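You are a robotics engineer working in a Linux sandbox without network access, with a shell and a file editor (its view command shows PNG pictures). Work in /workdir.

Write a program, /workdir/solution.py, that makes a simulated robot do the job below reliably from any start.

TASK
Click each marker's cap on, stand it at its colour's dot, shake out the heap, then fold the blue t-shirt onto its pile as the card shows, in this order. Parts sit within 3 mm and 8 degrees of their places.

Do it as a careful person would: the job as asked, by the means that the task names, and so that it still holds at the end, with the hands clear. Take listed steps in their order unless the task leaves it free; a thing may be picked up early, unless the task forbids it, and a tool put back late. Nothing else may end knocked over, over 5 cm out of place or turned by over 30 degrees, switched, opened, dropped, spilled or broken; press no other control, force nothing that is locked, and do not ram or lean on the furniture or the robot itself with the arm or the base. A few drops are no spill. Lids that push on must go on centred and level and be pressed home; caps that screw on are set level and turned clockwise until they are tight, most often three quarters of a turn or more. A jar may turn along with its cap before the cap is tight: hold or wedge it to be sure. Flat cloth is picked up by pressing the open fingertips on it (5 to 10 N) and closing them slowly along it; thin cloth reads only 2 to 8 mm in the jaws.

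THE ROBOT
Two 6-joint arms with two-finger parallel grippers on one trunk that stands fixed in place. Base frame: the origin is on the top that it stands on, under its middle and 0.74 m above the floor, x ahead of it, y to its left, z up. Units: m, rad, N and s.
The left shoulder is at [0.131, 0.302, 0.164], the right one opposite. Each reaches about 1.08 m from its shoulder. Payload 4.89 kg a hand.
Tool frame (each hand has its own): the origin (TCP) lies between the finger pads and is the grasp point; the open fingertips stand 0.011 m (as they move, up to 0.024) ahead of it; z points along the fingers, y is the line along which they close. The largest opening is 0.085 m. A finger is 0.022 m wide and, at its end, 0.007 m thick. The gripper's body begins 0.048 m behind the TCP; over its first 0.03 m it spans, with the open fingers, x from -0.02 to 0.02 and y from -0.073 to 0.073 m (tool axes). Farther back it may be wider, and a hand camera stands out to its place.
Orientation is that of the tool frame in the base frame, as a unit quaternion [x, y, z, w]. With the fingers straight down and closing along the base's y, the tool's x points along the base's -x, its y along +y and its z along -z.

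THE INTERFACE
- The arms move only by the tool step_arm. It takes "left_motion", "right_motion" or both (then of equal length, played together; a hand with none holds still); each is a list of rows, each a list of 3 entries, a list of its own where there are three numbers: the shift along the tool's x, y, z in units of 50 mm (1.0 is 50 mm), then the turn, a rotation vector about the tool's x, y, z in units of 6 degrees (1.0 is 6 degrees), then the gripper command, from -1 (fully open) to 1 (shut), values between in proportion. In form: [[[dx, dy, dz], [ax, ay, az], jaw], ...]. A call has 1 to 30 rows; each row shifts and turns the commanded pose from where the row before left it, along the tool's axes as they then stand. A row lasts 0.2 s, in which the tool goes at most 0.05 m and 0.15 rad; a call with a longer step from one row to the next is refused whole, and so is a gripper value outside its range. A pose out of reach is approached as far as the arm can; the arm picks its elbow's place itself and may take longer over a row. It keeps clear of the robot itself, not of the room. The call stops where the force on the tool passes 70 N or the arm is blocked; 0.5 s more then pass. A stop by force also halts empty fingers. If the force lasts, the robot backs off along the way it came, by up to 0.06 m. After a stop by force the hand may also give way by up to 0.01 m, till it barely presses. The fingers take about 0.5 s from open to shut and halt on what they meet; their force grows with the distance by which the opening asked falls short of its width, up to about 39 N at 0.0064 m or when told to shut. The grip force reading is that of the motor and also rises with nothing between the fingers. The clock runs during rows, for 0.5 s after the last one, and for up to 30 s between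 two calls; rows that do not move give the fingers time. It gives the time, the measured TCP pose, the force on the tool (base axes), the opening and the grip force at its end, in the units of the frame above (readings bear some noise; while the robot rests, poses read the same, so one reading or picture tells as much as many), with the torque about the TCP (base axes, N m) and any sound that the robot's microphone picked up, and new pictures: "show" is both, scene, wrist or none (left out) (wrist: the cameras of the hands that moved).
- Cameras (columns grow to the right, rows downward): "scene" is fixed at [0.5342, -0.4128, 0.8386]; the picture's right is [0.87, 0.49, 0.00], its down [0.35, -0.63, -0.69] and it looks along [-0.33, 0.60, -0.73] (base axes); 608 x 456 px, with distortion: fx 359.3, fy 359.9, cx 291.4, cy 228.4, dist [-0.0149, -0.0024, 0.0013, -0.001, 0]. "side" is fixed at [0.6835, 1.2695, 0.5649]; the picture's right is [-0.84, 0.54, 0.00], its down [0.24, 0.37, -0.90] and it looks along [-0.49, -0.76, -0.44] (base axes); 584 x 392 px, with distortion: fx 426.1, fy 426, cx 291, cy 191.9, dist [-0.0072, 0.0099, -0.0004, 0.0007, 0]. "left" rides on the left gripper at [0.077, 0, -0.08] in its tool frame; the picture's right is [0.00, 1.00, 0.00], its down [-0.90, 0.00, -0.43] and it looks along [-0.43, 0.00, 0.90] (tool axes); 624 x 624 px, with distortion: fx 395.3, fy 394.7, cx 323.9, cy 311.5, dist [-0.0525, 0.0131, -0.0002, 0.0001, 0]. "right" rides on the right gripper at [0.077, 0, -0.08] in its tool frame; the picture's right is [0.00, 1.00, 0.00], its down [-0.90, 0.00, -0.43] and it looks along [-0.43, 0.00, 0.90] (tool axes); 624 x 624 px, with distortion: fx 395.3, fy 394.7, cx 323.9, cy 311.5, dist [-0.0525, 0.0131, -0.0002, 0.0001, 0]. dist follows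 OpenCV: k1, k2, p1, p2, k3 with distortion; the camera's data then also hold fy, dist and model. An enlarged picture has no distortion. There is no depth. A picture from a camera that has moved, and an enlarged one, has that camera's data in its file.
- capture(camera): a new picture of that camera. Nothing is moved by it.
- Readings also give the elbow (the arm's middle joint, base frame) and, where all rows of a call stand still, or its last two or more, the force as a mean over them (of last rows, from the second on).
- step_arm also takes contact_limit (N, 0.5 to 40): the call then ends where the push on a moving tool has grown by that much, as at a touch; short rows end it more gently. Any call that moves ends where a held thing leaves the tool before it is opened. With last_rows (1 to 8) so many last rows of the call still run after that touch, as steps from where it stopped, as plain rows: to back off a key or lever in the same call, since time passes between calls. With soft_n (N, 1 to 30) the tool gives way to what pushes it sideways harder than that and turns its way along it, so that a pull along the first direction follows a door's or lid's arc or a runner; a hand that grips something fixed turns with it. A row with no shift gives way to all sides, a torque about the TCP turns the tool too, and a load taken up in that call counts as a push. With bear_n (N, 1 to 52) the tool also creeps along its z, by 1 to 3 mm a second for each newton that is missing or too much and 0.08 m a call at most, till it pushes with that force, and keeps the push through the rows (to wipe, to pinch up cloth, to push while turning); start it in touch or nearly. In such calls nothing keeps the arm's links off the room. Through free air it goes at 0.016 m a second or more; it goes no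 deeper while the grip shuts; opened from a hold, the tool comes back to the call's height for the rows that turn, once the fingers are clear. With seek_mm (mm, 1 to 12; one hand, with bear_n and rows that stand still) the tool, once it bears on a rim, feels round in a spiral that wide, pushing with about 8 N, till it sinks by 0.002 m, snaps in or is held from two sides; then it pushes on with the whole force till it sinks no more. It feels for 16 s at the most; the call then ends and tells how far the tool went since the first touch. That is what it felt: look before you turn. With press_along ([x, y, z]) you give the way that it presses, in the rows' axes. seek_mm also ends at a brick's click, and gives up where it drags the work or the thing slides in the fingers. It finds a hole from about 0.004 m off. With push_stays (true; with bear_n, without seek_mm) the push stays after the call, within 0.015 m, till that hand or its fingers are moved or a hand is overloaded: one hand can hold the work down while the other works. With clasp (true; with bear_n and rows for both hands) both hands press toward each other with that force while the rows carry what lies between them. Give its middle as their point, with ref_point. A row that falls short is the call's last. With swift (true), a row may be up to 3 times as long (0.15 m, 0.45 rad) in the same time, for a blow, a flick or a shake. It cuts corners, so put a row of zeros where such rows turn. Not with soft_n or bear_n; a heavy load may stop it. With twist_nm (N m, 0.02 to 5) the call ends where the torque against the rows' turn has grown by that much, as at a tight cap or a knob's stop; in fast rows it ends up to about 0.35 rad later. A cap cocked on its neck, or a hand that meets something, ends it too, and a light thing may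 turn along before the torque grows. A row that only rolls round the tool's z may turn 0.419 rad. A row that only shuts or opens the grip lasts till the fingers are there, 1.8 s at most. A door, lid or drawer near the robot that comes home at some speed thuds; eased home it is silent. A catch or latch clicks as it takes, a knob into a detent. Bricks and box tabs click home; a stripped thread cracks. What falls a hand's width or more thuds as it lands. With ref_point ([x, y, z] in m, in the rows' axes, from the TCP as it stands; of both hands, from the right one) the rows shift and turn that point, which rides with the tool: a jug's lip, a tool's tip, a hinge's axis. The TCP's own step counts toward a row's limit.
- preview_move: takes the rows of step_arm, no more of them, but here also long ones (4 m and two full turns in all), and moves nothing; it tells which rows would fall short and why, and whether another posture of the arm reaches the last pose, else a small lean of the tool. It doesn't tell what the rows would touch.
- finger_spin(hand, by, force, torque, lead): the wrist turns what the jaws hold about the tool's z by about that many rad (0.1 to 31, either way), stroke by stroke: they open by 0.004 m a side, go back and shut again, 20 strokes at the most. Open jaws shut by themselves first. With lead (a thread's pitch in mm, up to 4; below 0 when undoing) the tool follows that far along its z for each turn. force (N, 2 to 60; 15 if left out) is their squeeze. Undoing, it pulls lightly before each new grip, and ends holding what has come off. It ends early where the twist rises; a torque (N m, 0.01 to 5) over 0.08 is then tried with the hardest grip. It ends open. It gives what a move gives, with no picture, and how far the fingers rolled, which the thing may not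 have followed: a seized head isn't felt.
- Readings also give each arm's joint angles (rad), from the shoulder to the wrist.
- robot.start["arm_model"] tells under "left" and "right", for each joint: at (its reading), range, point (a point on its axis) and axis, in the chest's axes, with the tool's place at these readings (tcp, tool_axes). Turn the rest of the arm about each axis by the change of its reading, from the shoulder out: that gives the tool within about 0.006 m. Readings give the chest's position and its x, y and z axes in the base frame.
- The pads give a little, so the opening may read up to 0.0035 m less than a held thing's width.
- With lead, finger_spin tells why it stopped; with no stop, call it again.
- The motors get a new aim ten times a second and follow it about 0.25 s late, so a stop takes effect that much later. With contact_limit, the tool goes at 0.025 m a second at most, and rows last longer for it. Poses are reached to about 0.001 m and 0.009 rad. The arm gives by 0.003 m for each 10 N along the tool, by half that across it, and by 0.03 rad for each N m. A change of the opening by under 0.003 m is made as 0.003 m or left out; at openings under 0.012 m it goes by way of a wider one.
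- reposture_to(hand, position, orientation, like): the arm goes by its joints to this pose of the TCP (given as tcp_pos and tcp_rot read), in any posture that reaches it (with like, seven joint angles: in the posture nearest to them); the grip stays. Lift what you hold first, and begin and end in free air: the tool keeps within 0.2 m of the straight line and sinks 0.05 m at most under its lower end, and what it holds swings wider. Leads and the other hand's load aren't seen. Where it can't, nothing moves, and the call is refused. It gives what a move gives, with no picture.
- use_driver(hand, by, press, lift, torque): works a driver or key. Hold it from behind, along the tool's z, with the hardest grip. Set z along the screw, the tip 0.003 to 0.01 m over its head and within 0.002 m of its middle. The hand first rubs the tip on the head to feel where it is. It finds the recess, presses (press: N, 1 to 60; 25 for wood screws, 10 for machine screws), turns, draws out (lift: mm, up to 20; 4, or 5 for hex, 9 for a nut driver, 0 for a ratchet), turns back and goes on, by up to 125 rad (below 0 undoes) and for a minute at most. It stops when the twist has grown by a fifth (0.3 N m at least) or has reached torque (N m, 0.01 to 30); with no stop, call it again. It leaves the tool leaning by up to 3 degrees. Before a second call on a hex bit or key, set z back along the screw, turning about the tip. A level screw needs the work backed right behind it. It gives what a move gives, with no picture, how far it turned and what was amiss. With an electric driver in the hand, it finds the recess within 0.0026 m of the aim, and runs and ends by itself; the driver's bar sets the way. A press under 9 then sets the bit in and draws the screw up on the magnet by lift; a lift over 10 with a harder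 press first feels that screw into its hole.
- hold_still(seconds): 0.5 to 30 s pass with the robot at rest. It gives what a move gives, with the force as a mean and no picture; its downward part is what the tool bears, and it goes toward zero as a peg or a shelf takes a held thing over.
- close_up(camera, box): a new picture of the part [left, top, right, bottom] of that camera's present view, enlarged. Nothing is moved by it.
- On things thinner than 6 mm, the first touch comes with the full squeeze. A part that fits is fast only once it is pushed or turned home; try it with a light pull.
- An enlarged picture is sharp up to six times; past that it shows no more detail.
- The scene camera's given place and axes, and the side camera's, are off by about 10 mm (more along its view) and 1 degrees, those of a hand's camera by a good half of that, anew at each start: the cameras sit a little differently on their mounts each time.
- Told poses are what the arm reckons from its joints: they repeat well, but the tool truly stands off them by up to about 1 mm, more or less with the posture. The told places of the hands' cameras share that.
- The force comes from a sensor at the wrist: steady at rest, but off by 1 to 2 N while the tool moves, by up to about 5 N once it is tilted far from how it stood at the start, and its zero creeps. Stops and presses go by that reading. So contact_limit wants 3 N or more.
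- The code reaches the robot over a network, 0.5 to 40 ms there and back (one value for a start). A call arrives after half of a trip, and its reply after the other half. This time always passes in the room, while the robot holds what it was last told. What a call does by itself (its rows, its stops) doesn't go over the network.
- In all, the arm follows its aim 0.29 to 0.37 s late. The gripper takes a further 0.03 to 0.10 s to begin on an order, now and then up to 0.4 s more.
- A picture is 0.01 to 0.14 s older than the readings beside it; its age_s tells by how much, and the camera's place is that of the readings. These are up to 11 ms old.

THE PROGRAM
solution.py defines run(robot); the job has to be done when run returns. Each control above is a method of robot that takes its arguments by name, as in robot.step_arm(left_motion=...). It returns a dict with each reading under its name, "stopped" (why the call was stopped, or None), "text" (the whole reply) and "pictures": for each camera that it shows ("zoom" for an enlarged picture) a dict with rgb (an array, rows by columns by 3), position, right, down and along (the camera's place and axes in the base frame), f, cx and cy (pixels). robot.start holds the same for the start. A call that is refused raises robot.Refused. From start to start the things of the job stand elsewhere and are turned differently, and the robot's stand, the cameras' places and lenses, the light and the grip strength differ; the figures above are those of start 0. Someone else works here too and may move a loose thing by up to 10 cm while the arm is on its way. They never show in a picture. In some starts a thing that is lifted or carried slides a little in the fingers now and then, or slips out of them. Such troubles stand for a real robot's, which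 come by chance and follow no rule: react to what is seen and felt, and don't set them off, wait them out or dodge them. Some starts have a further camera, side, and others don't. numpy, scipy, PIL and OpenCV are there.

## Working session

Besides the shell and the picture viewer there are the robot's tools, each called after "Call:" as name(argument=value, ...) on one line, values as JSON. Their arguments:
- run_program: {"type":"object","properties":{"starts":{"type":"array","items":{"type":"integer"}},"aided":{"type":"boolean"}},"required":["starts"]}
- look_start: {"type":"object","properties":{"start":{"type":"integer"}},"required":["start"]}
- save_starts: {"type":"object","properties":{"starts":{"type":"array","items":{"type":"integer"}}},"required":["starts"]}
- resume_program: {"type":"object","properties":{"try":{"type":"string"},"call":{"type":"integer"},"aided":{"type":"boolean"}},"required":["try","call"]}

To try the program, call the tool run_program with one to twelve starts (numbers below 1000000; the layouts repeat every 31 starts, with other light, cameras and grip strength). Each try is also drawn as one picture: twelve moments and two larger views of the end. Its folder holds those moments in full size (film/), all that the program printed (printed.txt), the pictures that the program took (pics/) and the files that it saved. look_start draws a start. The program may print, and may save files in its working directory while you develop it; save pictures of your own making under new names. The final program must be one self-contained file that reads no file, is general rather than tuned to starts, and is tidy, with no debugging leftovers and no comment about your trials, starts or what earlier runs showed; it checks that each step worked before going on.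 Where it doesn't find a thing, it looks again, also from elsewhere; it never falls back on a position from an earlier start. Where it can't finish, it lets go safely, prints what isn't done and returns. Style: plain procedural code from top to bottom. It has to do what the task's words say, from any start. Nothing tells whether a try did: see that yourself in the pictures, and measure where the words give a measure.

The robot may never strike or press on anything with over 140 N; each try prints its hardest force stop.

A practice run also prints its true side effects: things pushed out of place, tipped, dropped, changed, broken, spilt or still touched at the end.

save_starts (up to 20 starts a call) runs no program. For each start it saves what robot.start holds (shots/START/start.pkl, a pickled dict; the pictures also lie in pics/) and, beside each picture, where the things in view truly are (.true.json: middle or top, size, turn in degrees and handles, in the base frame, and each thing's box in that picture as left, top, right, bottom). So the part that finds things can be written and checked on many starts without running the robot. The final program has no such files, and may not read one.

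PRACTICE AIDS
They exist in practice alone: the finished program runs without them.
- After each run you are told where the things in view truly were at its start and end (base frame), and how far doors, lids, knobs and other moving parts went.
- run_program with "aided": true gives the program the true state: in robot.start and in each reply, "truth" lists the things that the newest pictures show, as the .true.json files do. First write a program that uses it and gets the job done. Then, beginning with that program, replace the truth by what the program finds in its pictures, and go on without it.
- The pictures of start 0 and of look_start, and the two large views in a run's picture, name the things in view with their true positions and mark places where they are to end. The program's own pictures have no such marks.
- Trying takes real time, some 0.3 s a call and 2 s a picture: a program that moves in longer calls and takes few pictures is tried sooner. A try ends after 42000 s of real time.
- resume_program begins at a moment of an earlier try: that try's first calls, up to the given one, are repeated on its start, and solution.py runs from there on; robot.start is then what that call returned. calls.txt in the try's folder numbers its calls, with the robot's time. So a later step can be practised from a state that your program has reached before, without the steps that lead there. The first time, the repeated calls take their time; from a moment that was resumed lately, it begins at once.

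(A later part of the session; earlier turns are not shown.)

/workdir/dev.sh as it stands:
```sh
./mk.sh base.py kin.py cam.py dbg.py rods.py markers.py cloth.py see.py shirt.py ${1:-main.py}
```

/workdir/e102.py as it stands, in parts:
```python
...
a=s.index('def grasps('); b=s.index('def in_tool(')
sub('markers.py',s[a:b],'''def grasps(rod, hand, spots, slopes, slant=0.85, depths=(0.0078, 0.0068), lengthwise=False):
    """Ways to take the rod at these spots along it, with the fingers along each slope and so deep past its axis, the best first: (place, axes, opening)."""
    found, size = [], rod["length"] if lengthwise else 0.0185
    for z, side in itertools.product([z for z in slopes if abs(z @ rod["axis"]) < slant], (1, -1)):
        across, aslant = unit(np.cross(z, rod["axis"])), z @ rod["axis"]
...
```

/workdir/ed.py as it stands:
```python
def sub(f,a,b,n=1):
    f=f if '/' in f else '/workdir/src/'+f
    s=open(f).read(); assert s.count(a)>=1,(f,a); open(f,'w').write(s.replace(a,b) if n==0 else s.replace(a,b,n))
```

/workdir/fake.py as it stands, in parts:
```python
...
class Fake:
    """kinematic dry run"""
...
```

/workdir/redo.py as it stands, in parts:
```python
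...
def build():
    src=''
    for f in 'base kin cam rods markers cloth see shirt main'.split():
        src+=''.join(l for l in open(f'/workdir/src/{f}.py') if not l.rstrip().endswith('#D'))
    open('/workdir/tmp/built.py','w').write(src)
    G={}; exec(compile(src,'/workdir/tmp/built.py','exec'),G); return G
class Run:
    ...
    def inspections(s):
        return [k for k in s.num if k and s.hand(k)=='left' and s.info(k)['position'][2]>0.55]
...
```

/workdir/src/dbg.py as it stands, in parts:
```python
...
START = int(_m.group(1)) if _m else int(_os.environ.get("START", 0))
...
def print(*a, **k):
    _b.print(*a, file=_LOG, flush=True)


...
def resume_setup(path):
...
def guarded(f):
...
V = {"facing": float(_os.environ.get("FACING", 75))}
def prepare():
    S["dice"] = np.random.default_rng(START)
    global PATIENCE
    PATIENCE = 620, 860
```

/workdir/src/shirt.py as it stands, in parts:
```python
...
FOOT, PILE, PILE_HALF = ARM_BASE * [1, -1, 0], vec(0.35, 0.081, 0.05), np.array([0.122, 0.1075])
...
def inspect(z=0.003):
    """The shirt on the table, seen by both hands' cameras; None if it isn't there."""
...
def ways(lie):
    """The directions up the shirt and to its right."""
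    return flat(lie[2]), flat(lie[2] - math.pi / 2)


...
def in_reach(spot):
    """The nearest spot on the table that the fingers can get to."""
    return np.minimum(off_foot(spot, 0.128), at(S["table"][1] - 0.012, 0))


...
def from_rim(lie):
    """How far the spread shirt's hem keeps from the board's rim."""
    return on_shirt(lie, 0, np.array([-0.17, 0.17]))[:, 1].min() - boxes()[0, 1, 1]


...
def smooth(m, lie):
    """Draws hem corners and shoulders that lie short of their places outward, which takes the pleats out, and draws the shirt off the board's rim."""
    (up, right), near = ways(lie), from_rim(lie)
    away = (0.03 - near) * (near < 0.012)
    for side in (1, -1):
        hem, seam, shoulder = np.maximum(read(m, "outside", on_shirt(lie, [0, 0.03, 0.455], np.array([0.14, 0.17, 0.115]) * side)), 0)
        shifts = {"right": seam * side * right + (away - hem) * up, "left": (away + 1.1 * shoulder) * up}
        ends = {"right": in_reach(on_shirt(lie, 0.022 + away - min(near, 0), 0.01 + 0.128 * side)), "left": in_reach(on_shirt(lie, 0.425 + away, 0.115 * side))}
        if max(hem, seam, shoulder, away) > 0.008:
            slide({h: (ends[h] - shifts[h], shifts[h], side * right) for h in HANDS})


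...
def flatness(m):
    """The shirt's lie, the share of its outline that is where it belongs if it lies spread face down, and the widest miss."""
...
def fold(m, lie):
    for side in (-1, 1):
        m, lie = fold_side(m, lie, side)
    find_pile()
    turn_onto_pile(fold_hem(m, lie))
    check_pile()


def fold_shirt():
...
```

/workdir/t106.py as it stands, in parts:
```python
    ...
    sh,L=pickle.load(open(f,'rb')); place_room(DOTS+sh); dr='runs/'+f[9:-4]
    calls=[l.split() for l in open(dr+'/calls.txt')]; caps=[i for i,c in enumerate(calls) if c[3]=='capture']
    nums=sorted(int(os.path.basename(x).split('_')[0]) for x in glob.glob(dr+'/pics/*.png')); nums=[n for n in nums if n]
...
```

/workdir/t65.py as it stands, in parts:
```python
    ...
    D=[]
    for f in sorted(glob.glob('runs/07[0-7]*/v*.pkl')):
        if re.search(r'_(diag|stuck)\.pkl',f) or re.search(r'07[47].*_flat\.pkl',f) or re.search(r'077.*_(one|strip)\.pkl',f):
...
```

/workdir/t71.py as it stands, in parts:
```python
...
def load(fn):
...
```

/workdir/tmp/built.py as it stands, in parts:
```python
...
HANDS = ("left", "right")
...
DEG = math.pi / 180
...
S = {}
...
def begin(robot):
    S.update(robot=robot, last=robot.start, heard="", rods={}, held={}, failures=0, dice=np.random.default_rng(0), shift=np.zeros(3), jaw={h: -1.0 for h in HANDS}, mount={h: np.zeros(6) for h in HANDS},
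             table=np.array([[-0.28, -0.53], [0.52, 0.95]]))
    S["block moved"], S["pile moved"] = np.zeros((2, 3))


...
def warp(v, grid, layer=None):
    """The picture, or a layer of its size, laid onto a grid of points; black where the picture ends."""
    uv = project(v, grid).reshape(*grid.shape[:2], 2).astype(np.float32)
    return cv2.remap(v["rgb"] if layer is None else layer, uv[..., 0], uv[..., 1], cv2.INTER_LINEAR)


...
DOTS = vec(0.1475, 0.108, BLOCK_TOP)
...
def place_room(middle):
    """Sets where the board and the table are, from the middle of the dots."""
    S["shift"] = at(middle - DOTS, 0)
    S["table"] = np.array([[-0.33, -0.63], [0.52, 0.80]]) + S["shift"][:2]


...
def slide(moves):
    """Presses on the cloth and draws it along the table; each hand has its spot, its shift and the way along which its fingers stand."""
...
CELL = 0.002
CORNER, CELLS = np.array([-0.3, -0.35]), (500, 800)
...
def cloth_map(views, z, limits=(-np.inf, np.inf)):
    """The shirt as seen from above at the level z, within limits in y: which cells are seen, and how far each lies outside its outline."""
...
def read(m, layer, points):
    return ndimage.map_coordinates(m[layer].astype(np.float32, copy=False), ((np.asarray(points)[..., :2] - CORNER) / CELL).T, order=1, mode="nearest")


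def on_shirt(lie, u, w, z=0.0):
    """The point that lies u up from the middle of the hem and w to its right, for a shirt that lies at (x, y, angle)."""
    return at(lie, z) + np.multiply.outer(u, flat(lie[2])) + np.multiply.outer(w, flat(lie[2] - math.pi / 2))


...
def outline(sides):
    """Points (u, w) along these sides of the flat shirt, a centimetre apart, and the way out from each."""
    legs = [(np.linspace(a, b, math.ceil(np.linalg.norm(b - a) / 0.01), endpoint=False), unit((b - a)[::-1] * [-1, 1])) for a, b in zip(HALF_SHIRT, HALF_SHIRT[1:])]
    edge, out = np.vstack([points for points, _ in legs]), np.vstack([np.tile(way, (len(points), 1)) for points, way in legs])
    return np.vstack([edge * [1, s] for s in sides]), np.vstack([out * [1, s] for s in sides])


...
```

View /workdir/tmp/a.png

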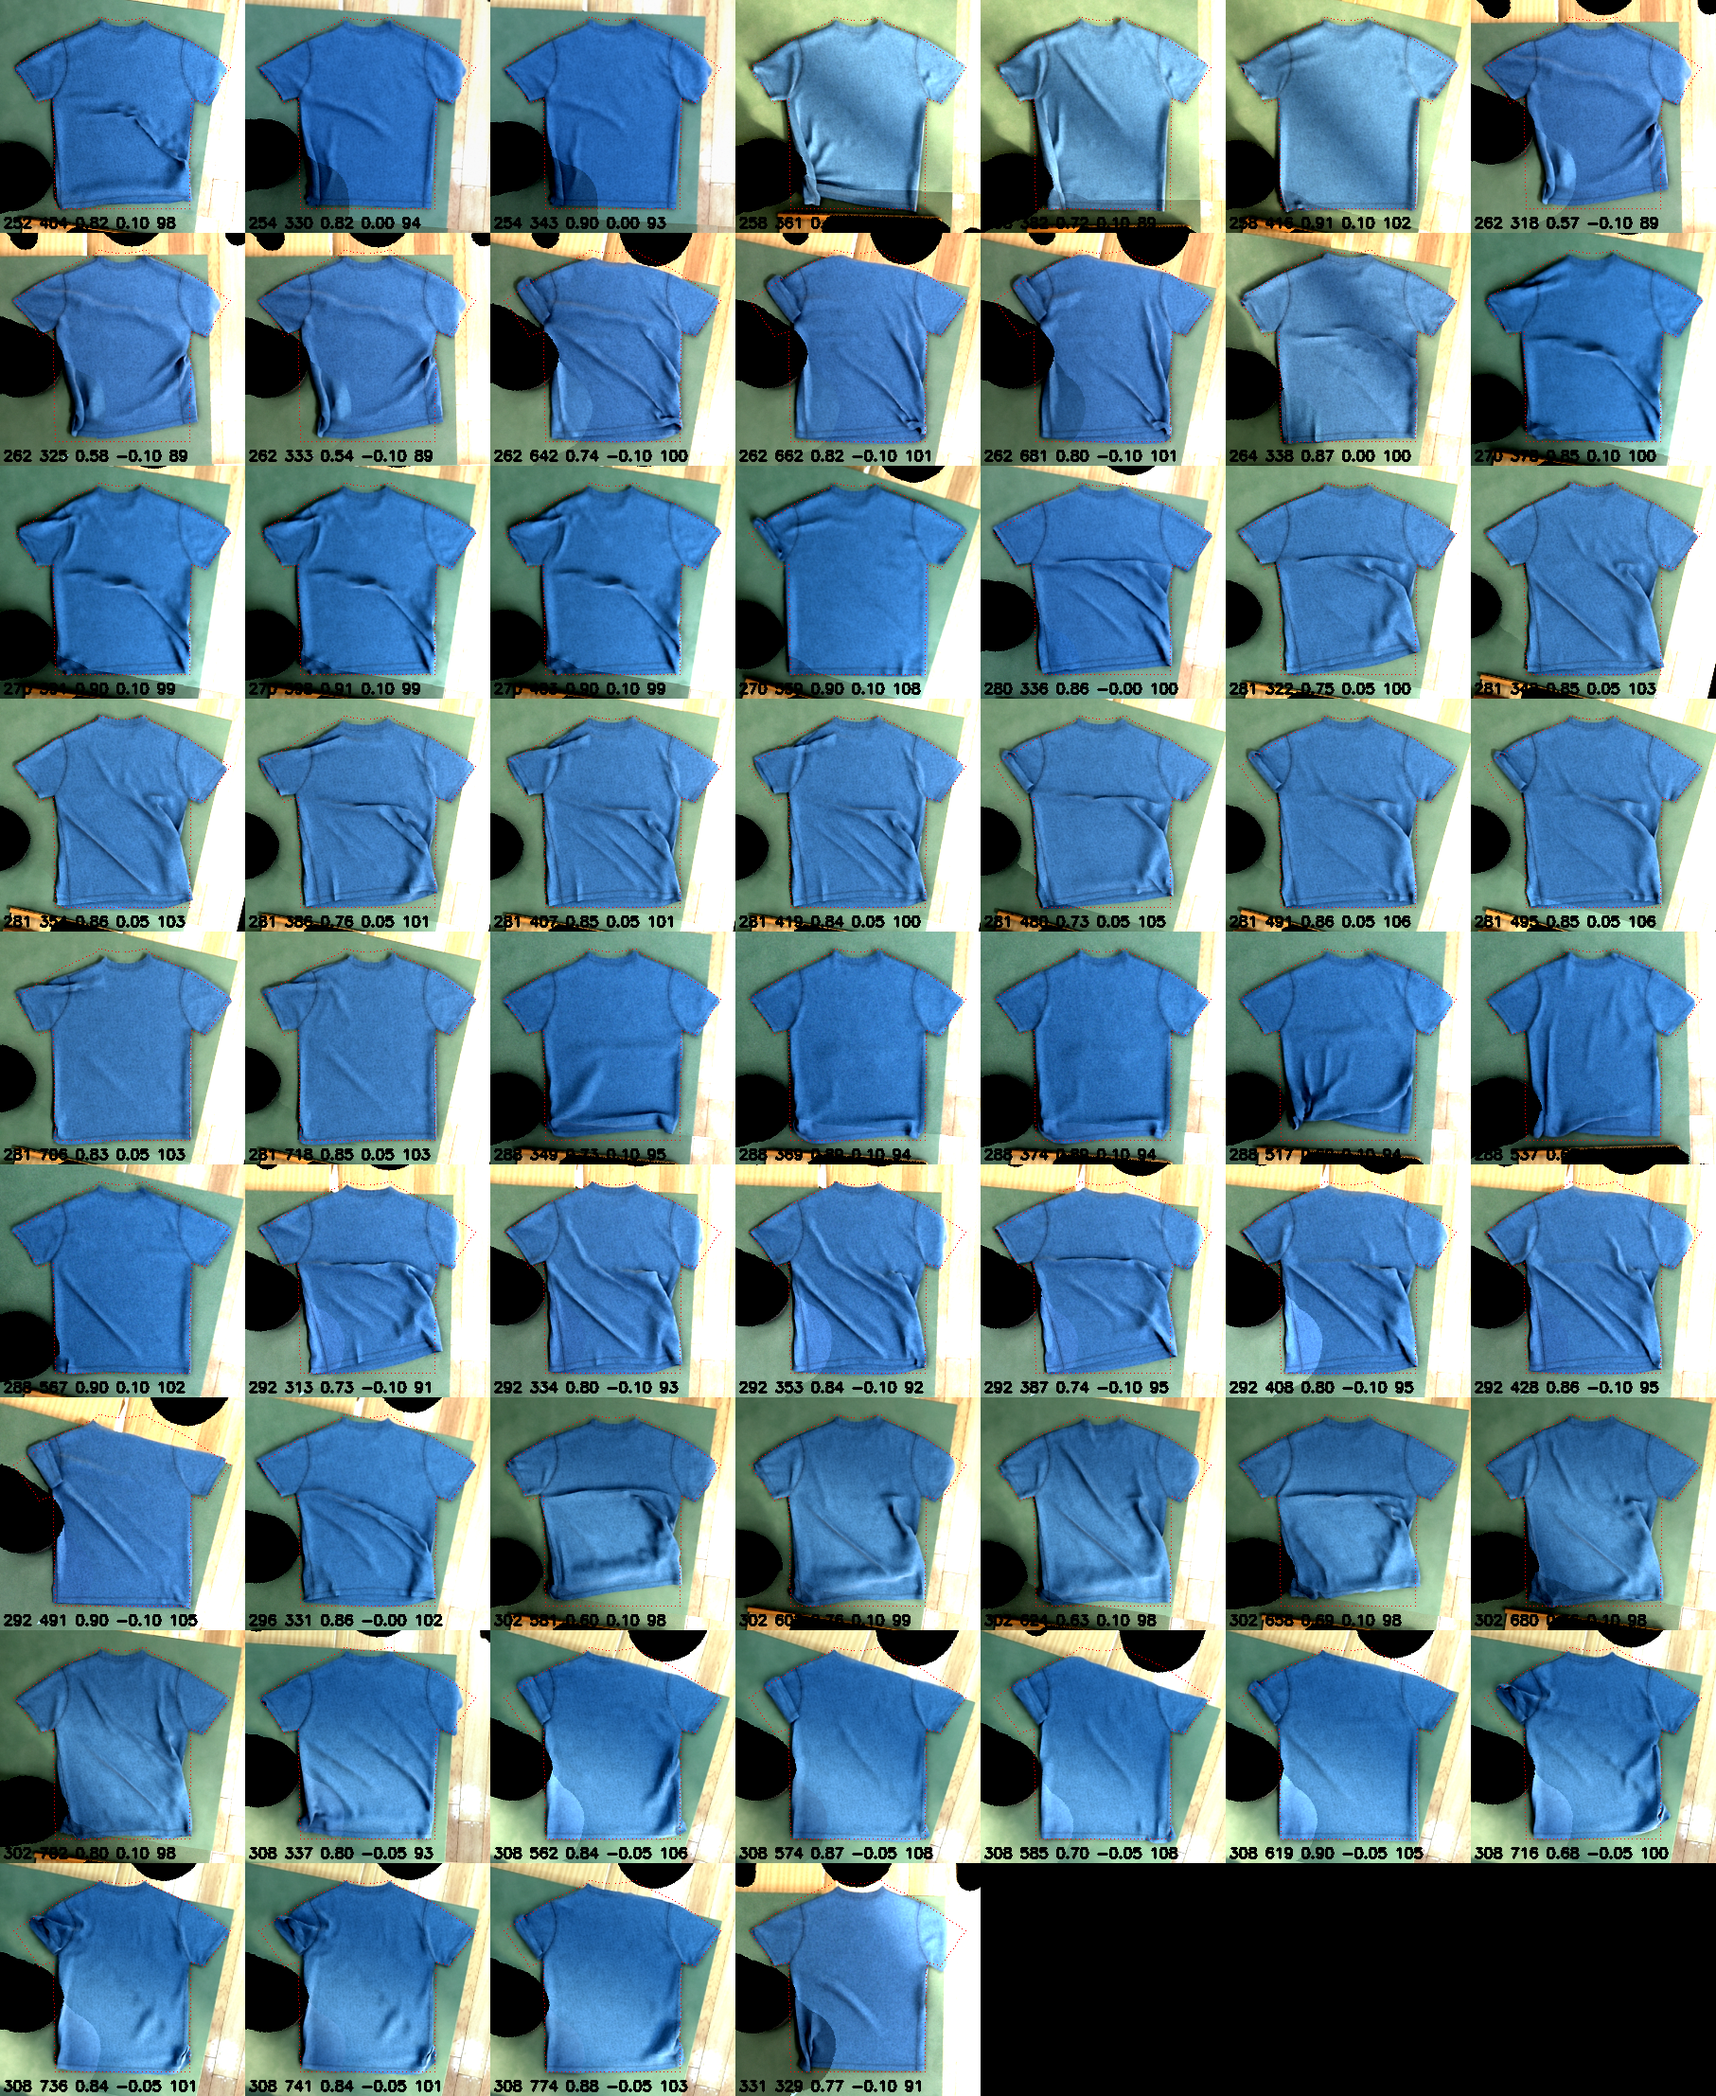

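```bash
cd /workdir && cat > mkres.py <<'E'
from redo import *
import pickle
r=Run(sys.argv[1]); S=r.G['S']
pickle.dump(dict(views=[],shift=S['shift'],mount=S['mount']),open(f'runs/res{r.st}.pkl','wb'))
calls=[l.split() for l in open(r.dr+'/calls.txt')]; caps=[i for i,c in enumerate(calls) if c[3]=='capture']; nums=[n for n in r.num if n]
for k in r.inspections(): print(k,'-> call',calls[caps[nums.index(k)]][0],end='; ')
print(S['shift'])
E
for s in 281 292 302 288; do python mkres.py 089_start$s; done
cat > src/r1.py <<'E'


def smooth(m, lie):
    (up, right), near = ways(lie), from_rim(lie)
    away = (0.03 - near) * (near < 0.012)
    for side in V["order"]:
        hem, seam, shoulder = np.maximum(read(m, "outside", on_shirt(lie, [0, 0.03, 0.455], np.array([0.14, 0.17, 0.115]) * side)), 0)
        more = V["more"] * (hem + shoulder > 0.01)
        shifts = {"right": seam * side * right + (away - hem - more) * up, "left": (away + shoulder + more) * up}
        ends = {"right": in_reach(on_shirt(lie, 0.022 - more + away - min(near, 0), 0.01 + 0.128 * side + V["out"] * (side > 0))), "left": in_reach(on_shirt(lie, 0.425 + more + away, 0.115 * side))}
        print("short", side, hem, seam, shoulder)
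        if max(hem, seam, shoulder, away, more) > 0.008:
            slide({h: (ends[h] - shifts[h], shifts[h], side * right) for h in HANDS})


def run(robot):
    begin(robot)
    prepare()
    V.update(order=(-1, 1), more=0.012, out=0.008)
    def job():
        resume_setup(f"res{START}.pkl")
        for k in range(3):
            S["tag"] = "flat"
            m = inspect()
            lie, share, widest = flatness(m)
            print("SHARE", lie, share, widest)
            if k < 2:
                smooth(m, lie)
    guarded(job)
E
./dev.sh r1.py
```

```text
306 -> call 264; 322 -> call 279; 342 -> call 298; 354 -> call 309; 370 -> call 324; 386 -> call 339; 407 -> call 359; 419 -> call 370; 448 -> call 398; 463 -> call 412; 480 -> call 428; 491 -> call 438; 495 -> call 442; 511 -> call 457; 525 -> call 471; 538 -> call 483; 549 -> call 494; 585 -> call 528; 622 -> call 564; 659 -> call 599; 691 -> call 630; 706 -> call 645; 718 -> call 656; 730 -> call 668; 741 -> call 679; 763 -> call 700; [0.04976778 0.04996283 0.        ]
295 -> call 253; 313 -> call 269; 334 -> call 288; 353 -> call 306; 370 -> call 322; 387 -> call 338; 408 -> call 357; 428 -> call 376; 457 -> call 404; 474 -> call 420; 491 -> call 436; 502 -> call 447; 540 -> call 483; 575 -> call 516; 591 -> call 532; 608 -> call 548; 621 -> call 560; 633 -> call 572; 640 -> call 579; 672 -> call 610; 690 -> call 627; 720 -> call 656; 738 -> call 673; 754 -> call 689; 765 -> call 700; [ 0.00025601 -0.09961331  0.        ]
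374 -> call 327; 395 -> call 346; 411 -> call 361; 424 -> call 373; 461 -> call 408; 501 -> call 446; 530 -> call 474; 561 -> call 503; 581 -> call 522; 602 -> call 543; 624 -> call 564; 641 -> call 580; 658 -> call 597; 680 -> call 618; 702 -> call 639; 733 -> call 669; 750 -> call 686; 766 -> call 701; 781 -> call 716; 794 -> call 728; 830 -> call 763; [-0.00064922  0.10020352  0.        ]
330 -> call 288; 349 -> call 306; 369 -> call 325; 374 -> call 330; 391 -> call 345; 407 -> call 360; 421 -> call 374; 434 -> call 386; 441 -> call 393; 469 -> call 419; 500 -> call 448; 517 -> call 465; 537 -> call 484; 552 -> call 498; 567 -> call 513; 581 -> call 526; 594 -> call 538; 601 -> call 545; 632 -> call 575; 664 -> call 606; 696 -> call 637; 726 -> call 666; 754 -> call 693; [4.77350708e-05 1.00280102e-01 0.00000000e+00]
```

Call:
resume_program(try="089_start281", call=279)

```text
start 281: the program ran to its end; ended at 610 s after 26 calls; force stops 0; side effects: none; picture: runs/090_start281/film.png
truly, at the start (base frame, m): red marker middle [0.39, -0.071, 0.017], turned 105.0 degrees; yellow marker middle [0.5, -0.071, 0.017], turned 105.0 degrees; green marker middle [0.335, -0.071, 0.017], turned 105.0 degrees; purple marker middle [0.445, -0.071, 0.017], turned 105.0 degrees; red marker cap middle [0.225, 0.04, 0.019], turned -49.0 degrees; yellow marker cap middle [0.143, 0.018, 0.019], turned 164.0 degrees; green marker cap middle [0.289, -0.096, 0.019], turned 138.0 degrees; purple marker cap middle [0.189, -0.084, 0.019], turned 59.0 degrees; blue t-shirt middle [0.11, 1.012, -0.005], its own corners (two of the hem, then the upper outer ends) [[0.102, 0.932, -0.038], [0.088, 1.009, -0.039], [0.21, 1.023, -0.039], [0.034, 0.956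, -0.037]], the middle of its top edge [0.168, 1.102, -0.038], 17% lying open; folded blue t-shirt middle [0.4, 0.131, 0.04], turned 91.0 degrees; folded blue t-shirt middle [0.392, 0.126, 0.019], turned 89.0 degrees; class board middle [0.335, 0.048, 0.011], turned 90.0 degrees; marker block middle [0.177, 0.158, 0.029], turned 90.0 degrees
truly, at the end (base frame, m): red marker middle [0.173, 0.074, 0.083], turned -29.0 degrees; yellow marker middle [0.173, 0.113, 0.083], turned -28.0 degrees; green marker middle [0.172, 0.153, 0.083], turned -30.0 degrees; purple marker middle [0.171, 0.194, 0.083], turned 0.0 degrees; red marker cap middle [0.173, 0.074, 0.138], turned -105.0 degrees; yellow marker cap middle [0.173, 0.113, 0.138], turned -134.0 degrees; green marker cap middle [0.172, 0.153, 0.138], turned 59.0 degrees; purple marker cap middle [0.171, 0.194, 0.138], turned -104.0 degrees; blue t-shirt middle [0.35, 0.567, 0.004], its own corners (two of the hem, then the upper outer ends) [[0.549, 0.355, 0.009], [0.273, 0.304, 0.005], [0.072, 0.614, 0.011], [0.573, 0.725, 0.012]], the middle of its top edge [0.299, 0.785, 0.002], 93% lying open; folded blue t-shirt middle [0.4, 0.131, 0.04], turned 91.0 degrees; folded blue t-shirt middle [0.392, 0.126, 0.019], turned 89.0 degrees; marker block middle [0.18, 0.133, 0.029], turned 91.0 degrees
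```

```bash
cd /workdir; grep -E "SHARE|short|CRASH|STUCK" runs/090*/log.txt; cat > t112.py <<'E'
"""dev runs: table maps with the template"""
from redo import *
import pickle
G=build(); globals().update({k:v for k,v in G.items() if k[0]!='_'}); begin(Fake(0,G))
ims=[]; c=float(os.environ.get('C',0.0016))
for f in sorted(sum([glob.glob('runs/'+a+'*/v*.pkl') for a in sys.argv[1:]],[])):
    if f[:-4].split('_')[-1] not in os.environ.get('T','flat flatter').split(): continue
    d=pickle.load(open(f,'rb')); place_room(DOTS+d['shift']); m=cloth_map(d['views'],0.003)
    if not m: continue
    if f[:-4].split('_')[-1] not in ('one','strip') or not ims: lie,share,_=flatness(m)
    grid=on_shirt(lie,*np.mgrid[0.53:-0.06:-c,-0.31:0.31:c]); q=((grid[...,:2]-CORNER)/CELL).astype(np.float32)
    im=cv2.remap(m['rgb'],q[...,1],q[...,0],cv2.INTER_CUBIC)[:,:,::-1].copy(); med=np.median(m['rgb'][m['body']][:,2]); im=np.clip((im/med*170.-170)*1.6+185,0,255).astype(np.uint8)
    for u,w in outline([1,-1])[0]: cv2.circle(im,(int((w+0.31)/c),int((0.53-u)/c)),0,(0,0,255),-1)
    cv2.putText(im,f[5:-4].replace('_start',' ').replace('/v',' ')+f' {share:.2f} {lie[2]/DEG:.0f}',(3,im.shape[0]-5),0,0.45,(0,0,0),2); ims.append(im)
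n=int(os.environ.get('N',3)); ims+=[np.zeros_like(ims[0])]*(-len(ims)%n)
cv2.imwrite('tmp/a.png',np.vstack([np.hstack(ims[i:i+n]) for i in range(0,len(ims),n)]))
E
python t112.py 090
```

```text
SHARE [0.38  0.321 1.751] 0.7777777777777778 0.05391101
short -1 0.00022443352 0.010747802 0.0022562097
short 1 0.044352673 0.02637309 0.005760746
SHARE [0.404 0.319 1.785] 0.8010752688172043 0.027249353
short -1 0.0040008174 0.0035716943 0.0007574017
short 1 0.0 0.0 0.0
SHARE [0.405 0.319 1.785] 0.8162162162162162 0.027976394
```

View /workdir/tmp/a.png

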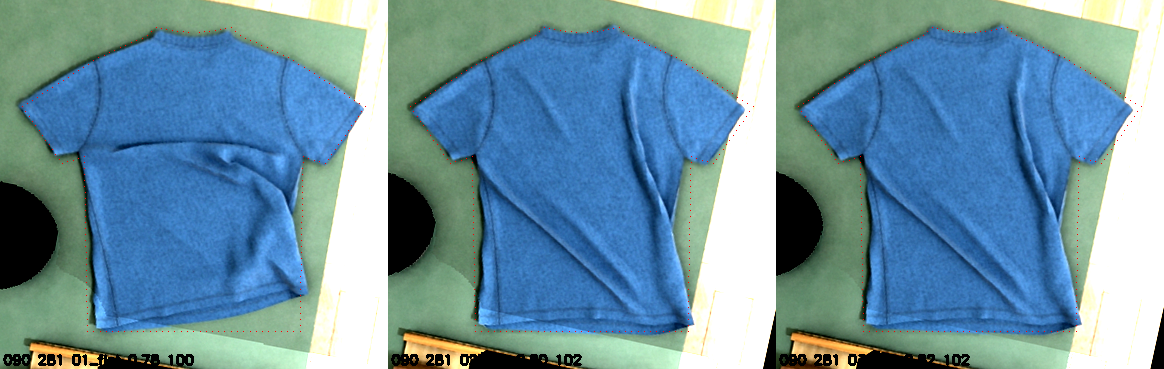

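```bash
cd /workdir && python - <<'E'
from ed import sub
sub('r1.py','''        hem, seam, shoulder = np.maximum(read(m, "outside", on_shirt(lie, [0, 0.03, 0.455], np.array([0.14, 0.17, 0.115]) * side)), 0)
''','''        hem, shoulder = np.maximum(read(m, "outside", on_shirt(lie, [0, 0.455], np.array([0.14, 0.115]) * side)), 0)
        seam = max(0, *read(m, "outside", on_shirt(lie, [hem + 0.03], 0.17 * side)))
''')
sub('r1.py','more=0.012','more=0.005')
E
./dev.sh r1.py
```

```text
(no output)
```

Call:
resume_program(try="089_start281", call=279)

```text
start 281: the program ran to its end; ended at 610 s after 26 calls; force stops 0; side effects: none; picture: runs/091_start281/film.png
truly, at the start (base frame, m): red marker middle [0.39, -0.071, 0.017], turned 105.0 degrees; yellow marker middle [0.5, -0.071, 0.017], turned 105.0 degrees; green marker middle [0.335, -0.071, 0.017], turned 105.0 degrees; purple marker middle [0.445, -0.071, 0.017], turned 105.0 degrees; red marker cap middle [0.225, 0.04, 0.019], turned -49.0 degrees; yellow marker cap middle [0.143, 0.018, 0.019], turned 164.0 degrees; green marker cap middle [0.289, -0.096, 0.019], turned 138.0 degrees; purple marker cap middle [0.189, -0.084, 0.019], turned 59.0 degrees; blue t-shirt middle [0.11, 1.012, -0.005], its own corners (two of the hem, then the upper outer ends) [[0.102, 0.932, -0.038], [0.088, 1.009, -0.039], [0.21, 1.023, -0.039], [0.034, 0.956, -0.037]], the middle of its top edge [0.168, 1.102, -0.038], 17% lying open; folded blue t-shirt middle [0.4, 0.131, 0.04], turned 91.0 degrees; folded blue t-shirt middle [0.392, 0.126, 0.019], turned 89.0 degrees; class board middle [0.335, 0.048, 0.011], turned 90.0 degrees; marker block middle [0.177, 0.158, 0.029], turned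 90.0 degrees
truly, at the end (base frame, m): red marker middle [0.173, 0.074, 0.083], turned -29.0 degrees; yellow marker middle [0.173, 0.113, 0.083], turned -28.0 degrees; green marker middle [0.172, 0.153, 0.083], turned -30.0 degrees; purple marker middle [0.171, 0.194, 0.083], turned 0.0 degrees; red marker cap middle [0.173, 0.074, 0.138], turned -105.0 degrees; yellow marker cap middle [0.173, 0.113, 0.138], turned -134.0 degrees; green marker cap middle [0.172, 0.153, 0.138], turned 59.0 degrees; purple marker cap middle [0.171, 0.194, 0.138], turned -104.0 degrees; blue t-shirt middle [0.336, 0.573, 0.004], its own corners (two of the hem, then the upper outer ends) [[0.527, 0.357, 0.002], [0.252, 0.313, 0.005], [0.055, 0.63, 0.007], [0.57, 0.725, 0.012]], the middle of its top edge [0.293, 0.79, 0.004], 93% lying open; folded blue t-shirt middle [0.4, 0.131, 0.04], turned 91.0 degrees; folded blue t-shirt middle [0.392, 0.126, 0.019], turned 89.0 degrees; marker block middle [0.18, 0.133, 0.029], turned 91.0 degrees
```

```bash
cd /workdir; grep -E "SHARE|short|CRASH|STUCK" runs/091*/log.txt; python t112.py 091
```

```text
SHARE [0.381 0.321 1.753] 0.7619047619047619 0.054482337
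short -1 0.0 0.0108011495 0.002201328
short 1 0.044800684 0 0.0063141966
SHARE [0.384 0.325 1.759] 0.8783068783068783 0.025550256
short -1 0.0034010687 7.57387e-05 0.0031560783
short 1 0.004275342 0 0.0023589525
SHARE [0.385 0.325 1.761] 0.8835978835978836 0.025493922
```

View /workdir/tmp/a.png

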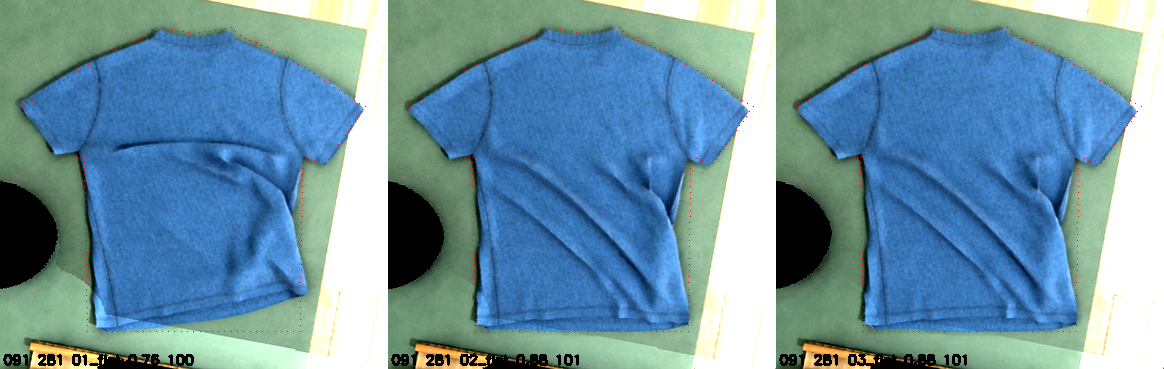

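```bash
cd /workdir && python - <<'E'
from ed import sub
sub('shirt.py','''    for side in (1, -1):
        hem, seam, shoulder = np.maximum(read(m, "outside", on_shirt(lie, [0, 0.03, 0.455], np.array([0.14, 0.17, 0.115]) * side)), 0)
        shifts = {"right": seam * side * right + (away - hem) * up, "left": (away + 1.1 * shoulder) * up}
        ends = {"right": in_reach(on_shirt(lie, 0.022 + away - min(near, 0), 0.01 + 0.128 * side)), "left": in_reach(on_shirt(lie, 0.425 + away, 0.115 * side))}
        if max(hem, seam, shoulder, away) > 0.008:
''','''    for side in (-1, 1):
        hem, shoulder = np.maximum(read(m, "outside", on_shirt(lie, [0, 0.455], np.array([0.14, 0.115]) * side)), 0)
        seam = max(0, *read(m, "outside", on_shirt(lie, [hem + 0.03], 0.17 * side)))
        shifts = {"right": seam * side * right + (away - hem - 0.003) * up, "left": (away + shoulder + 0.004) * up}
        ends = {"right": in_reach(on_shirt(lie, 0.019 + away - min(near, 0), 0.014 + 0.132 * side)), "left": in_reach(on_shirt(lie, 0.429 + away, 0.115 * side))}
        if max(hem, seam, shoulder, away) > 0.008:
''')
E
cat > src/r2.py <<'E'


def run(robot):
    begin(robot)
    prepare()
    def job():
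        resume_setup(f"res{START}.pkl")
        S["tag"] = "flat"
        m = inspect()
        lie, share, widest = flatness(m)
        if share < 0.91:
            smooth(m, lie)
            m = inspect()
            lie, share, widest = flatness(m)
        print("SHARE", lie, share, widest)
        fold(m, lie)
        print("RESULT ok")
    guarded(job)
E
./dev.sh r2.py
```

```text
(no output)
```

Call:
resume_program(try="089_start281", call=279, aided=true)

```text
start 281: the program ran to its end; ended at 808 s after 111 calls; force stops 0; side effects: none; picture: runs/092_start281/film.png
truly, at the start (base frame, m): red marker middle [0.39, -0.071, 0.017], turned 105.0 degrees; yellow marker middle [0.5, -0.071, 0.017], turned 105.0 degrees; green marker middle [0.335, -0.071, 0.017], turned 105.0 degrees; purple marker middle [0.445, -0.071, 0.017], turned 105.0 degrees; red marker cap middle [0.225, 0.04, 0.019], turned -49.0 degrees; yellow marker cap middle [0.143, 0.018, 0.019], turned 164.0 degrees; green marker cap middle [0.289, -0.096, 0.019], turned 138.0 degrees; purple marker cap middle [0.189, -0.084, 0.019], turned 59.0 degrees; blue t-shirt middle [0.11, 1.012, -0.005], its own corners (two of the hem, then the upper outer ends) [[0.102, 0.932, -0.038], [0.088, 1.009, -0.039], [0.21, 1.023, -0.039], [0.034, 0.956, -0.037]], the middle of its top edge [0.168, 1.102, -0.038], 17% lying open; folded blue t-shirt middle [0.4, 0.131, 0.04], turned 91.0 degrees; folded blue t-shirt middle [0.392, 0.126, 0.019], turned 89.0 degrees; class board middle [0.335, 0.048, 0.011], turned 90.0 degrees; marker block middle [0.177, 0.158, 0.029], turned 90.0 degrees
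truly, at the end (base frame, m): red marker middle [0.173, 0.074, 0.083], turned -29.0 degrees; yellow marker middle [0.173, 0.113, 0.083], turned -28.0 degrees; green marker middle [0.172, 0.153, 0.083], turned -30.0 degrees; purple marker middle [0.171, 0.194, 0.083], turned 0.0 degrees; red marker cap middle [0.173, 0.074, 0.138], turned -105.0 degrees; yellow marker cap middle [0.173, 0.113, 0.138], turned -134.0 degrees; green marker cap middle [0.172, 0.153, 0.138], turned 59.0 degrees; purple marker cap middle [0.171, 0.194, 0.138], turned -104.0 degrees; blue t-shirt middle [0.422, 0.125, 0.065], its own corners (two of the hem, then the upper outer ends) [[0.325, 0.083, 0.057], [0.414, 0.175, 0.068], [0.387, 0.086, 0.061], [0.397, 0.173, 0.054]], the middle of its top edge [0.283, 0.11, 0.052], 27% lying open; folded blue t-shirt middle [0.4, 0.124, 0.04], turned 90.0 degrees; folded blue t-shirt middle [0.391, 0.122, 0.019], turned 87.0 degrees; class board middle [0.335, 0.048, 0.011], turned 90.0 degrees; marker block middle [0.18, 0.133, 0.029], turned 91.0 degrees
```

```bash
cd /workdir; grep -vE "^press|##|truth" runs/092*/log.txt | cut -c1-200; python - <<'E'
s=open('t112.py').read()
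s=s.replace("    if f[:-4].split('_')[-1] not in ('one','strip') or not ims: lie,share,_=flatness(m)\n","""    tag=f[:-4].split('_')[-1]
    if tag=='pile':
        grid=on_shirt(np.r_[(PILE+d['shift'])[:2],np.pi],*np.mgrid[0.295:-0.295:-c,-0.31:0.31:c]/2); im=warp(d['views'][0],grid+0.062*Z)[:,:,::-1]
        im=cv2.convertScaleAbs(im,alpha=170/np.median(im[...,0])); ims.append(cv2.resize(im,ims[0].shape[1::-1])); continue
    if tag not in ('one','strip') or not ims: lie,share,_=flatness(m)
""")
open('t112.py','w').write(s)
E
T="flat one strip pile" N=4 python t112.py 092
```

```text
[flat] t=566.8 wall=4 | l [-0.101, 0.9, 0.301] F[-0.6, 0.0, 0.0] w0.0848 | r [0.379, 0.313, 0.376] F[0.3, 0.6, 0.1] w0.0852
[slide l[321.  45.] [-0.001  0.006] r[100.  30.] [-0.01  -0.006]] t=576.9 wall=37 | l [0.181, 0.73, 0.027] F[-0.9, -1.7, 4.8] w0.0204 | r [0.263, 0.319, 0.027] F[2.5, 3.5, 7.9] w0.0208
[slide l[100.  -0.] [-0.002  0.01 ] r[100.  15.] [ 0.009 -0.047]] t=594.0 wall=90 | l [0.416, 0.764, 0.026] F[-0.1, -2.6, 6.8] w0.0204 | r [0.52, 0.374, 0.027] F[-1.2, 4.1, 10.6] w0.0204
[flat] t=603.6 wall=102 | l [-0.1, 0.9, 0.301] F[0.0, 0.3, 0.9] w0.0848 | r [0.379, 0.313, 0.376] F[0.4, -0.1, 0.7] w0.0852
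SHARE [0.382 0.325 1.756] 0.8835978835978836 0.025251023
[pinch r[281. -15.] l[316.  45.] cost 9] t=617.1 wall=145 | l [0.073, 0.614, 0.026] F[1.3, 1.9, 13.3] w0.0024 | r [0.221, 0.327, 0.027] F[1.0, 0.2, 11.7] w0.0020
[one] t=638.9 wall=262 | l [-0.1, 0.899, 0.298] F[0.0, 0.1, 0.4] w0.0852 | r [0.38, 0.314, 0.375] F[-0.4, 1.1, 0.6] w0.0852
check -1 [0.383 0.319 1.778] 0.84 0.94 -0.006 0.024
[pinch r[102.  15.] l[66.  1.] cost 5] t=652.9 wall=308 | l [0.558, 0.698, 0.025] F[-1.0, -0.3, 9.5] w0.0032 | r [0.536, 0.393, 0.027] F[-2.6, 0.6, 9.9] w0.0020
[strip] t=667.6 wall=363 | l [-0.098, 0.899, 0.299] F[0.0, 0.0, 0.2] w0.0848 | r [0.38, 0.313, 0.375] F[0.3, 0.3, 1.2] w0.0852
check 1 [0.387 0.318 1.769] 0.93 1.00 -0.010 0.012
[bare] t=670.8 wall=366 | l [-0.102, 0.9, 0.3] F[0.2, 0.2, 0.2] w0.0848 | r [0.445, 0.053, 0.351] F[0.5, 1.1, 0.2] w0.0852
pile [ 0.002 -0.001  0.   ] 180.98776042461395 (226.1043701171875, 204.7282257080078) (np.float64(-0.04494144311616375), np.float64(-0.007319718451809116))
[pinch r[147.   0.] l[236.  15.] cost 10] t=690.0 wall=432 | l [0.459, 0.343, 0.029] F[-0.5, 1.0, 9.7] w0.0024 | r [0.31, 0.315, 0.027] F[0.6, 0.7, 10.2] w0.0024
[dragged] t=697.1 wall=503 | l [0.488, 0.163, 0.258] F[0.6, 0.4, 1.6] w0.0024 | r [0.331, 0.156, 0.254] F[0.6, -0.2, -0.4] w0.0020
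collar (np.float64(0.48500000000000015), np.float64(-0.027999999999999966)) 92.98776042461397 0.0012827666942030191 (np.float64(0.4879516830871719), np.float64(-0.0290962799738532))
sides [np.float64(-0.10247500000000001), np.float64(0.09847500000000008)]
[pile] t=723.1 wall=664 | l [-0.101, 0.898, 0.3] F[-0.3, 0.0, 0.2] w0.0852 | r [0.446, 0.051, 0.351] F[0.2, 0.9, -0.4] w0.0852
neck off [0.007 0.013] 93.94101497584833 0.4489994456755937 0.0008877112420984597 {'right': np.float64(-0.07671781862069907), 'left': np.float64(0.07724408433010352)}
[on] t=746.6 wall=693 | l [0.306, 0.163, 0.067] F[0.2, -0.3, 1.4] w0.0852 | r [0.449, 0.172, 0.07] F[0.8, -0.5, 3.1] w0.0852
[pinch l[184.  -0.] r[  4. -15.] cost 6] t=749.1 wall=733 | l [0.308, 0.13, 0.078] F[0.5, 4.9, 10.4] w0.0080 | r [0.454, 0.141, 0.08] F[-1.5, 1.3, 9.6] w0.0084
[pile] t=776.4 wall=877 | l [-0.1, 0.9, 0.298] F[-0.3, 0.0, 0.5] w0.0852 | r [0.448, 0.05, 0.351] F[-0.1, 1.3, 0.8] w0.0848
on pile [-0.121  0.123 -0.107  0.109] [-0.005  0.001]
[stereo] t=785.1 wall=885 | l [-0.101, 0.9, 0.3] F[0.5, 0.0, 0.5] w0.0852 | r [0.526, 0.13, 0.274] F[1.5, 0.4, 0.3] w0.0848
heights 0.07700000000000004 0.09300000000000005 (np.int64(31), np.int64(52)) low 0.06300000000000003 collar 0.0566841666666667
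[stereo] t=804.8 wall=979 | l [-0.1, 0.9, 0.3] F[-0.8, 0.2, 0.6] w0.0852 | r [0.526, 0.13, 0.274] F[1.7, 0.5, 0.3] w0.0852
heights 0.07600000000000004 0.08800000000000005 (np.int64(19), np.int64(8)) low 0.06300000000000003 collar 0.05689500000000005
[pile] t=808.2 wall=982 | l [-0.1, 0.9, 0.3] F[-0.9, -0.2, 1.0] w0.0852 | r [0.447, 0.05, 0.351] F[0.1, 0.6, 0.4] w0.0852
RESULT ok
```

View /workdir/tmp/a.png

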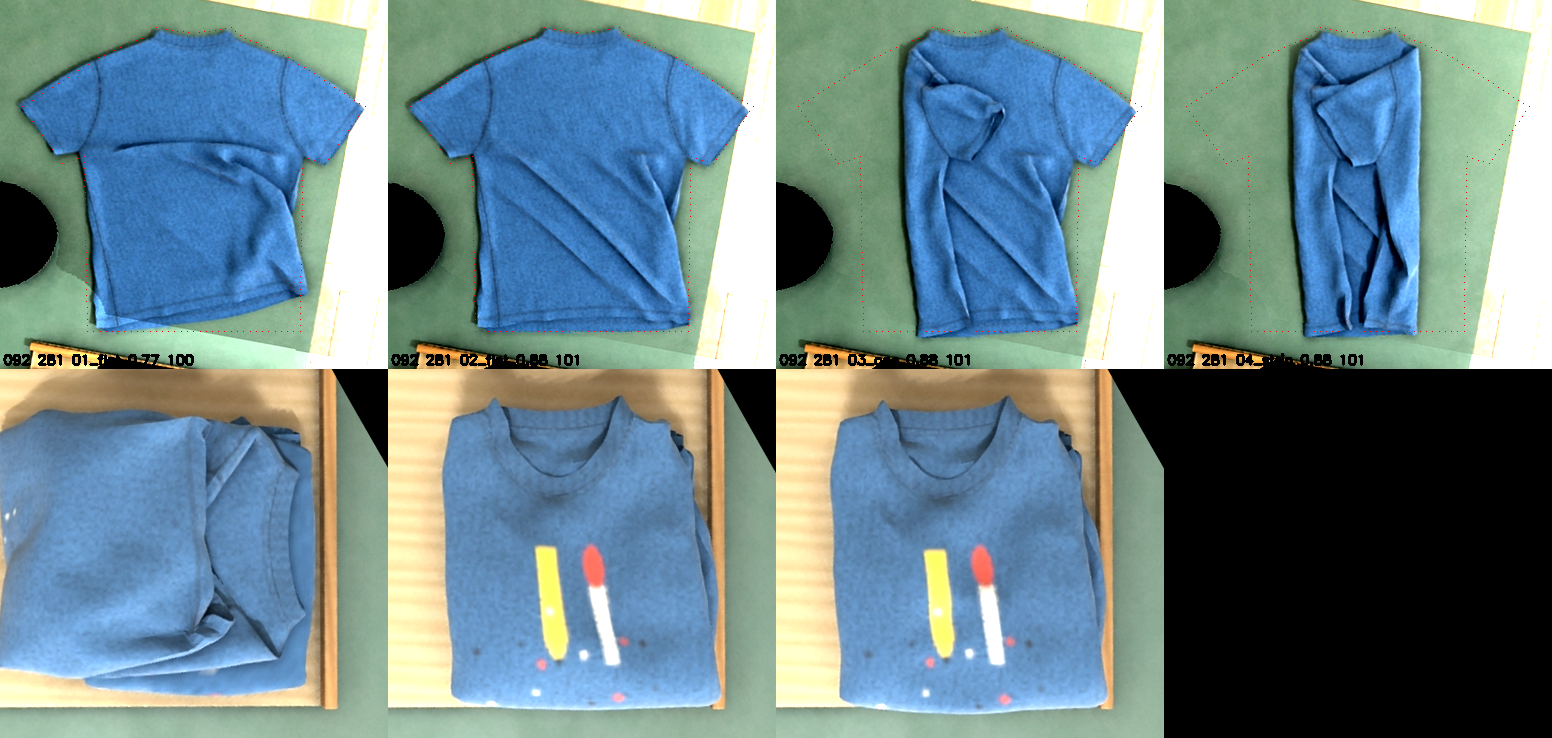

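```bash
cd /workdir && for d in runs/089*; do echo $d $(stat -c %y $(ls -tr $d/pics/*.png | head -1) | cut -c12-19) $(stat -c %y $d/film.png | cut -c12-19) $(tail -1 $d/calls.txt); done; ls runs | grep -E "^08[0-8]" | tr '\n' ' '; uptime; ps aux --sort=-%cpu | head -4
```

```text
runs/089_start280 00:00:00 00:00:00 382 807.3 s step_arm
runs/089_start281 00:00:00 00:00:00 734 1674.4 s step_arm
runs/089_start284 00:00:00 00:00:00 359 714.4 s step_arm
runs/089_start286 00:00:00 00:00:00 354 735.6 s step_arm
runs/089_start288 00:00:00 00:00:00 722 1677.5 s step_arm
runs/089_start292 00:00:00 00:00:00 719 1748.6 s step_arm
runs/089_start294 00:00:00 00:00:00 510 1054.1 s step_arm
runs/089_start296 00:00:00 00:00:00 394 830.5 s step_arm
runs/089_start298 00:00:00 00:00:00 392 794.8 s step_arm
runs/089_start302 00:00:00 00:00:00 798 1846.0 s step_arm
runs/089_start308 00:00:00 00:00:00 796 1955.3 s step_arm
runs/089_start331 00:00:00 00:00:00 382 794.3 s step_arm
080_start102 080_start132 080_start133 080_start134 080_start135 080_start137 080_start146 080_start64 080_start68 080_start83 080_start85 080_start86 081_start155 081_start157 081_start159 081_start163 081_start164 081_start165 081_start166 081_start168 081_start169 081_start174 081_start176 081_start184 082_start186 082_start187 082_start188 082_start190 082_start194 082_start195 082_start196 082_start197 082_start199 082_start205 082_start208 082_start209 083_start218 083_start219 083_start222 083_start224 083_start226 083_start230 083_start232 083_start236 083_start238 083_start241 083_start244 083_start246 084_start248 084_start251 084_start252 084_start254 084_start256 084_start258 084_start259 084_start260 084_start262 084_start264 084_start270 084_start273 085_start273 086_start273 087_start273 087_start300 087_start304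 087_start335 088_start304 088_start366 088_start397  13:05:37 up 1 day,  7:35,  0 users,  load average: 0.09, 0.05, 0.04
USER       PID %CPU %MEM    VSZ   RSS TTY      STAT START   TIME COMMAND
root         1  0.4  0.4  69224 16420 ?        S<Ll Jan03   9:21 /process_api --firecracker-init --addr 0.0.0.0:2024 --max-ws-buffer-size 32768 --block-local-connections --log-vsock-port 5002 --control-vsock-port 5001 --listen-vsock-port 2024 --tcp-readiness-only --auth-required
root     16451  0.4  0.0      0     0 ?        I    08:43   1:15 [kdamond.0]
```

```bash
cd /workdir && for d in runs/083* runs/082*; do echo $d $(grep -o "t=[0-9.]* wall=[0-9]*" $d/log.txt | tail -1); done; cat lg2.py | head -30
```

```text
runs/083_start218 t=1163.0 wall=4945
runs/083_start219 t=735.1 wall=3204
runs/083_start222 t=789.6 wall=3058
runs/083_start224 t=755.8 wall=3004
runs/083_start226 t=869.3 wall=3221
runs/083_start230 t=1011.1 wall=3983
runs/083_start232 t=775.0 wall=2910
runs/083_start236 t=773.8 wall=2870
runs/083_start238 t=978.8 wall=3170
runs/083_start241 t=815.9 wall=3186
runs/083_start244 t=764.5 wall=2930
runs/083_start246 t=927.6 wall=3636
runs/082_start186 t=459.5 wall=3363
runs/082_start187 t=419.5 wall=3189
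runs/082_start188 t=376.5 wall=3104
runs/082_start190 t=354.7 wall=2737
runs/082_start194 t=404.1 wall=3308
runs/082_start195 t=367.6 wall=3068
runs/082_start196 t=349.6 wall=2820
runs/082_start197 t=404.8 wall=3108
runs/082_start199 t=445.6 wall=3527
runs/082_start205 t=345.5 wall=2993
runs/082_start208 t=343.0 wall=2762
runs/082_start209 t=411.2 wall=3421
import glob,re,sys
for r in sys.argv[1:]:
  for d in sorted(glob.glob(f'runs/{r}*')):
    out=[]
    for l in open(d+'/log.txt').read().splitlines():
        if l.startswith('   truth'): continue
        if m:=re.match(r'open \[.*?([\d.]+)\s*\] .*\] ([\d.]+) print ([\d.]+) \| 1 (-?\d+) ([\d.]+) \| -1 (-?\d+) ([\d.]+)',l): out.append(f"\n  <{m[2]}{'u' if float(m[3])>4 else 'd'} {m[4]}:{m[5]} {m[6]}:{m[7]}>")
        elif m:=re.match(r'\[pinch (.*) cost (\d+)\] t=([\d.]+).*w([\d.]+) \|.*w([\d.]+)',l): out.append('P'+','.join(f"{h}{int(float(t))}={float(m[4 if h=='l' else 5])*1e4:.0f}" for h,t in re.findall(r'([lr])\[\s*\S+\s+(\S+?)\]',m[1]))+f"@{float(m[3]):.0f}")
        elif m:=re.match(r'\[slide (.*)\] t=',l): out.append('S'+','.join(f"{(float(a)**2+float(b)**2)**.5*1e3:.0f}" for a,b in re.findall(r'\] \[\s*(\S+)\s+(\S+?)\s*\]',m[1])))
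        elif m:=re.match(r'length ([\d.]+) span ([\d.]+)',l): out.append(f"L{float(m[1]):.2f}/{float(m[2]):.2f}")
        elif m:=re.match(r'check (-?1) .*\] (.*)',l): out.append(f"chk[{m[2]}]")
        elif m:=re.match(r'neck off (\[.*?\])',l): out.append("neck"+m[1])
        elif m:=re.match(r'heights (\S+) (\S+) .*?\((\d+)\).*?\((\d+)\)\) low (\S+) collar (\S+)',l): out.append("H"+"/".join(f"{float(m[k])*1e3:.0f}" for k in (1,2,5,6))+f"({m[3]},{m[4]})")
        elif re.match('STUCK|CRASH|failed|on pile|Trace',l): out.append('!'+re.sub(r"'|fold_shirt', |; the commanded pose is now the measured one|a move was stopped: ","",l)[:150]+'!')
    print('==',d[5:],' '.join(out))
```

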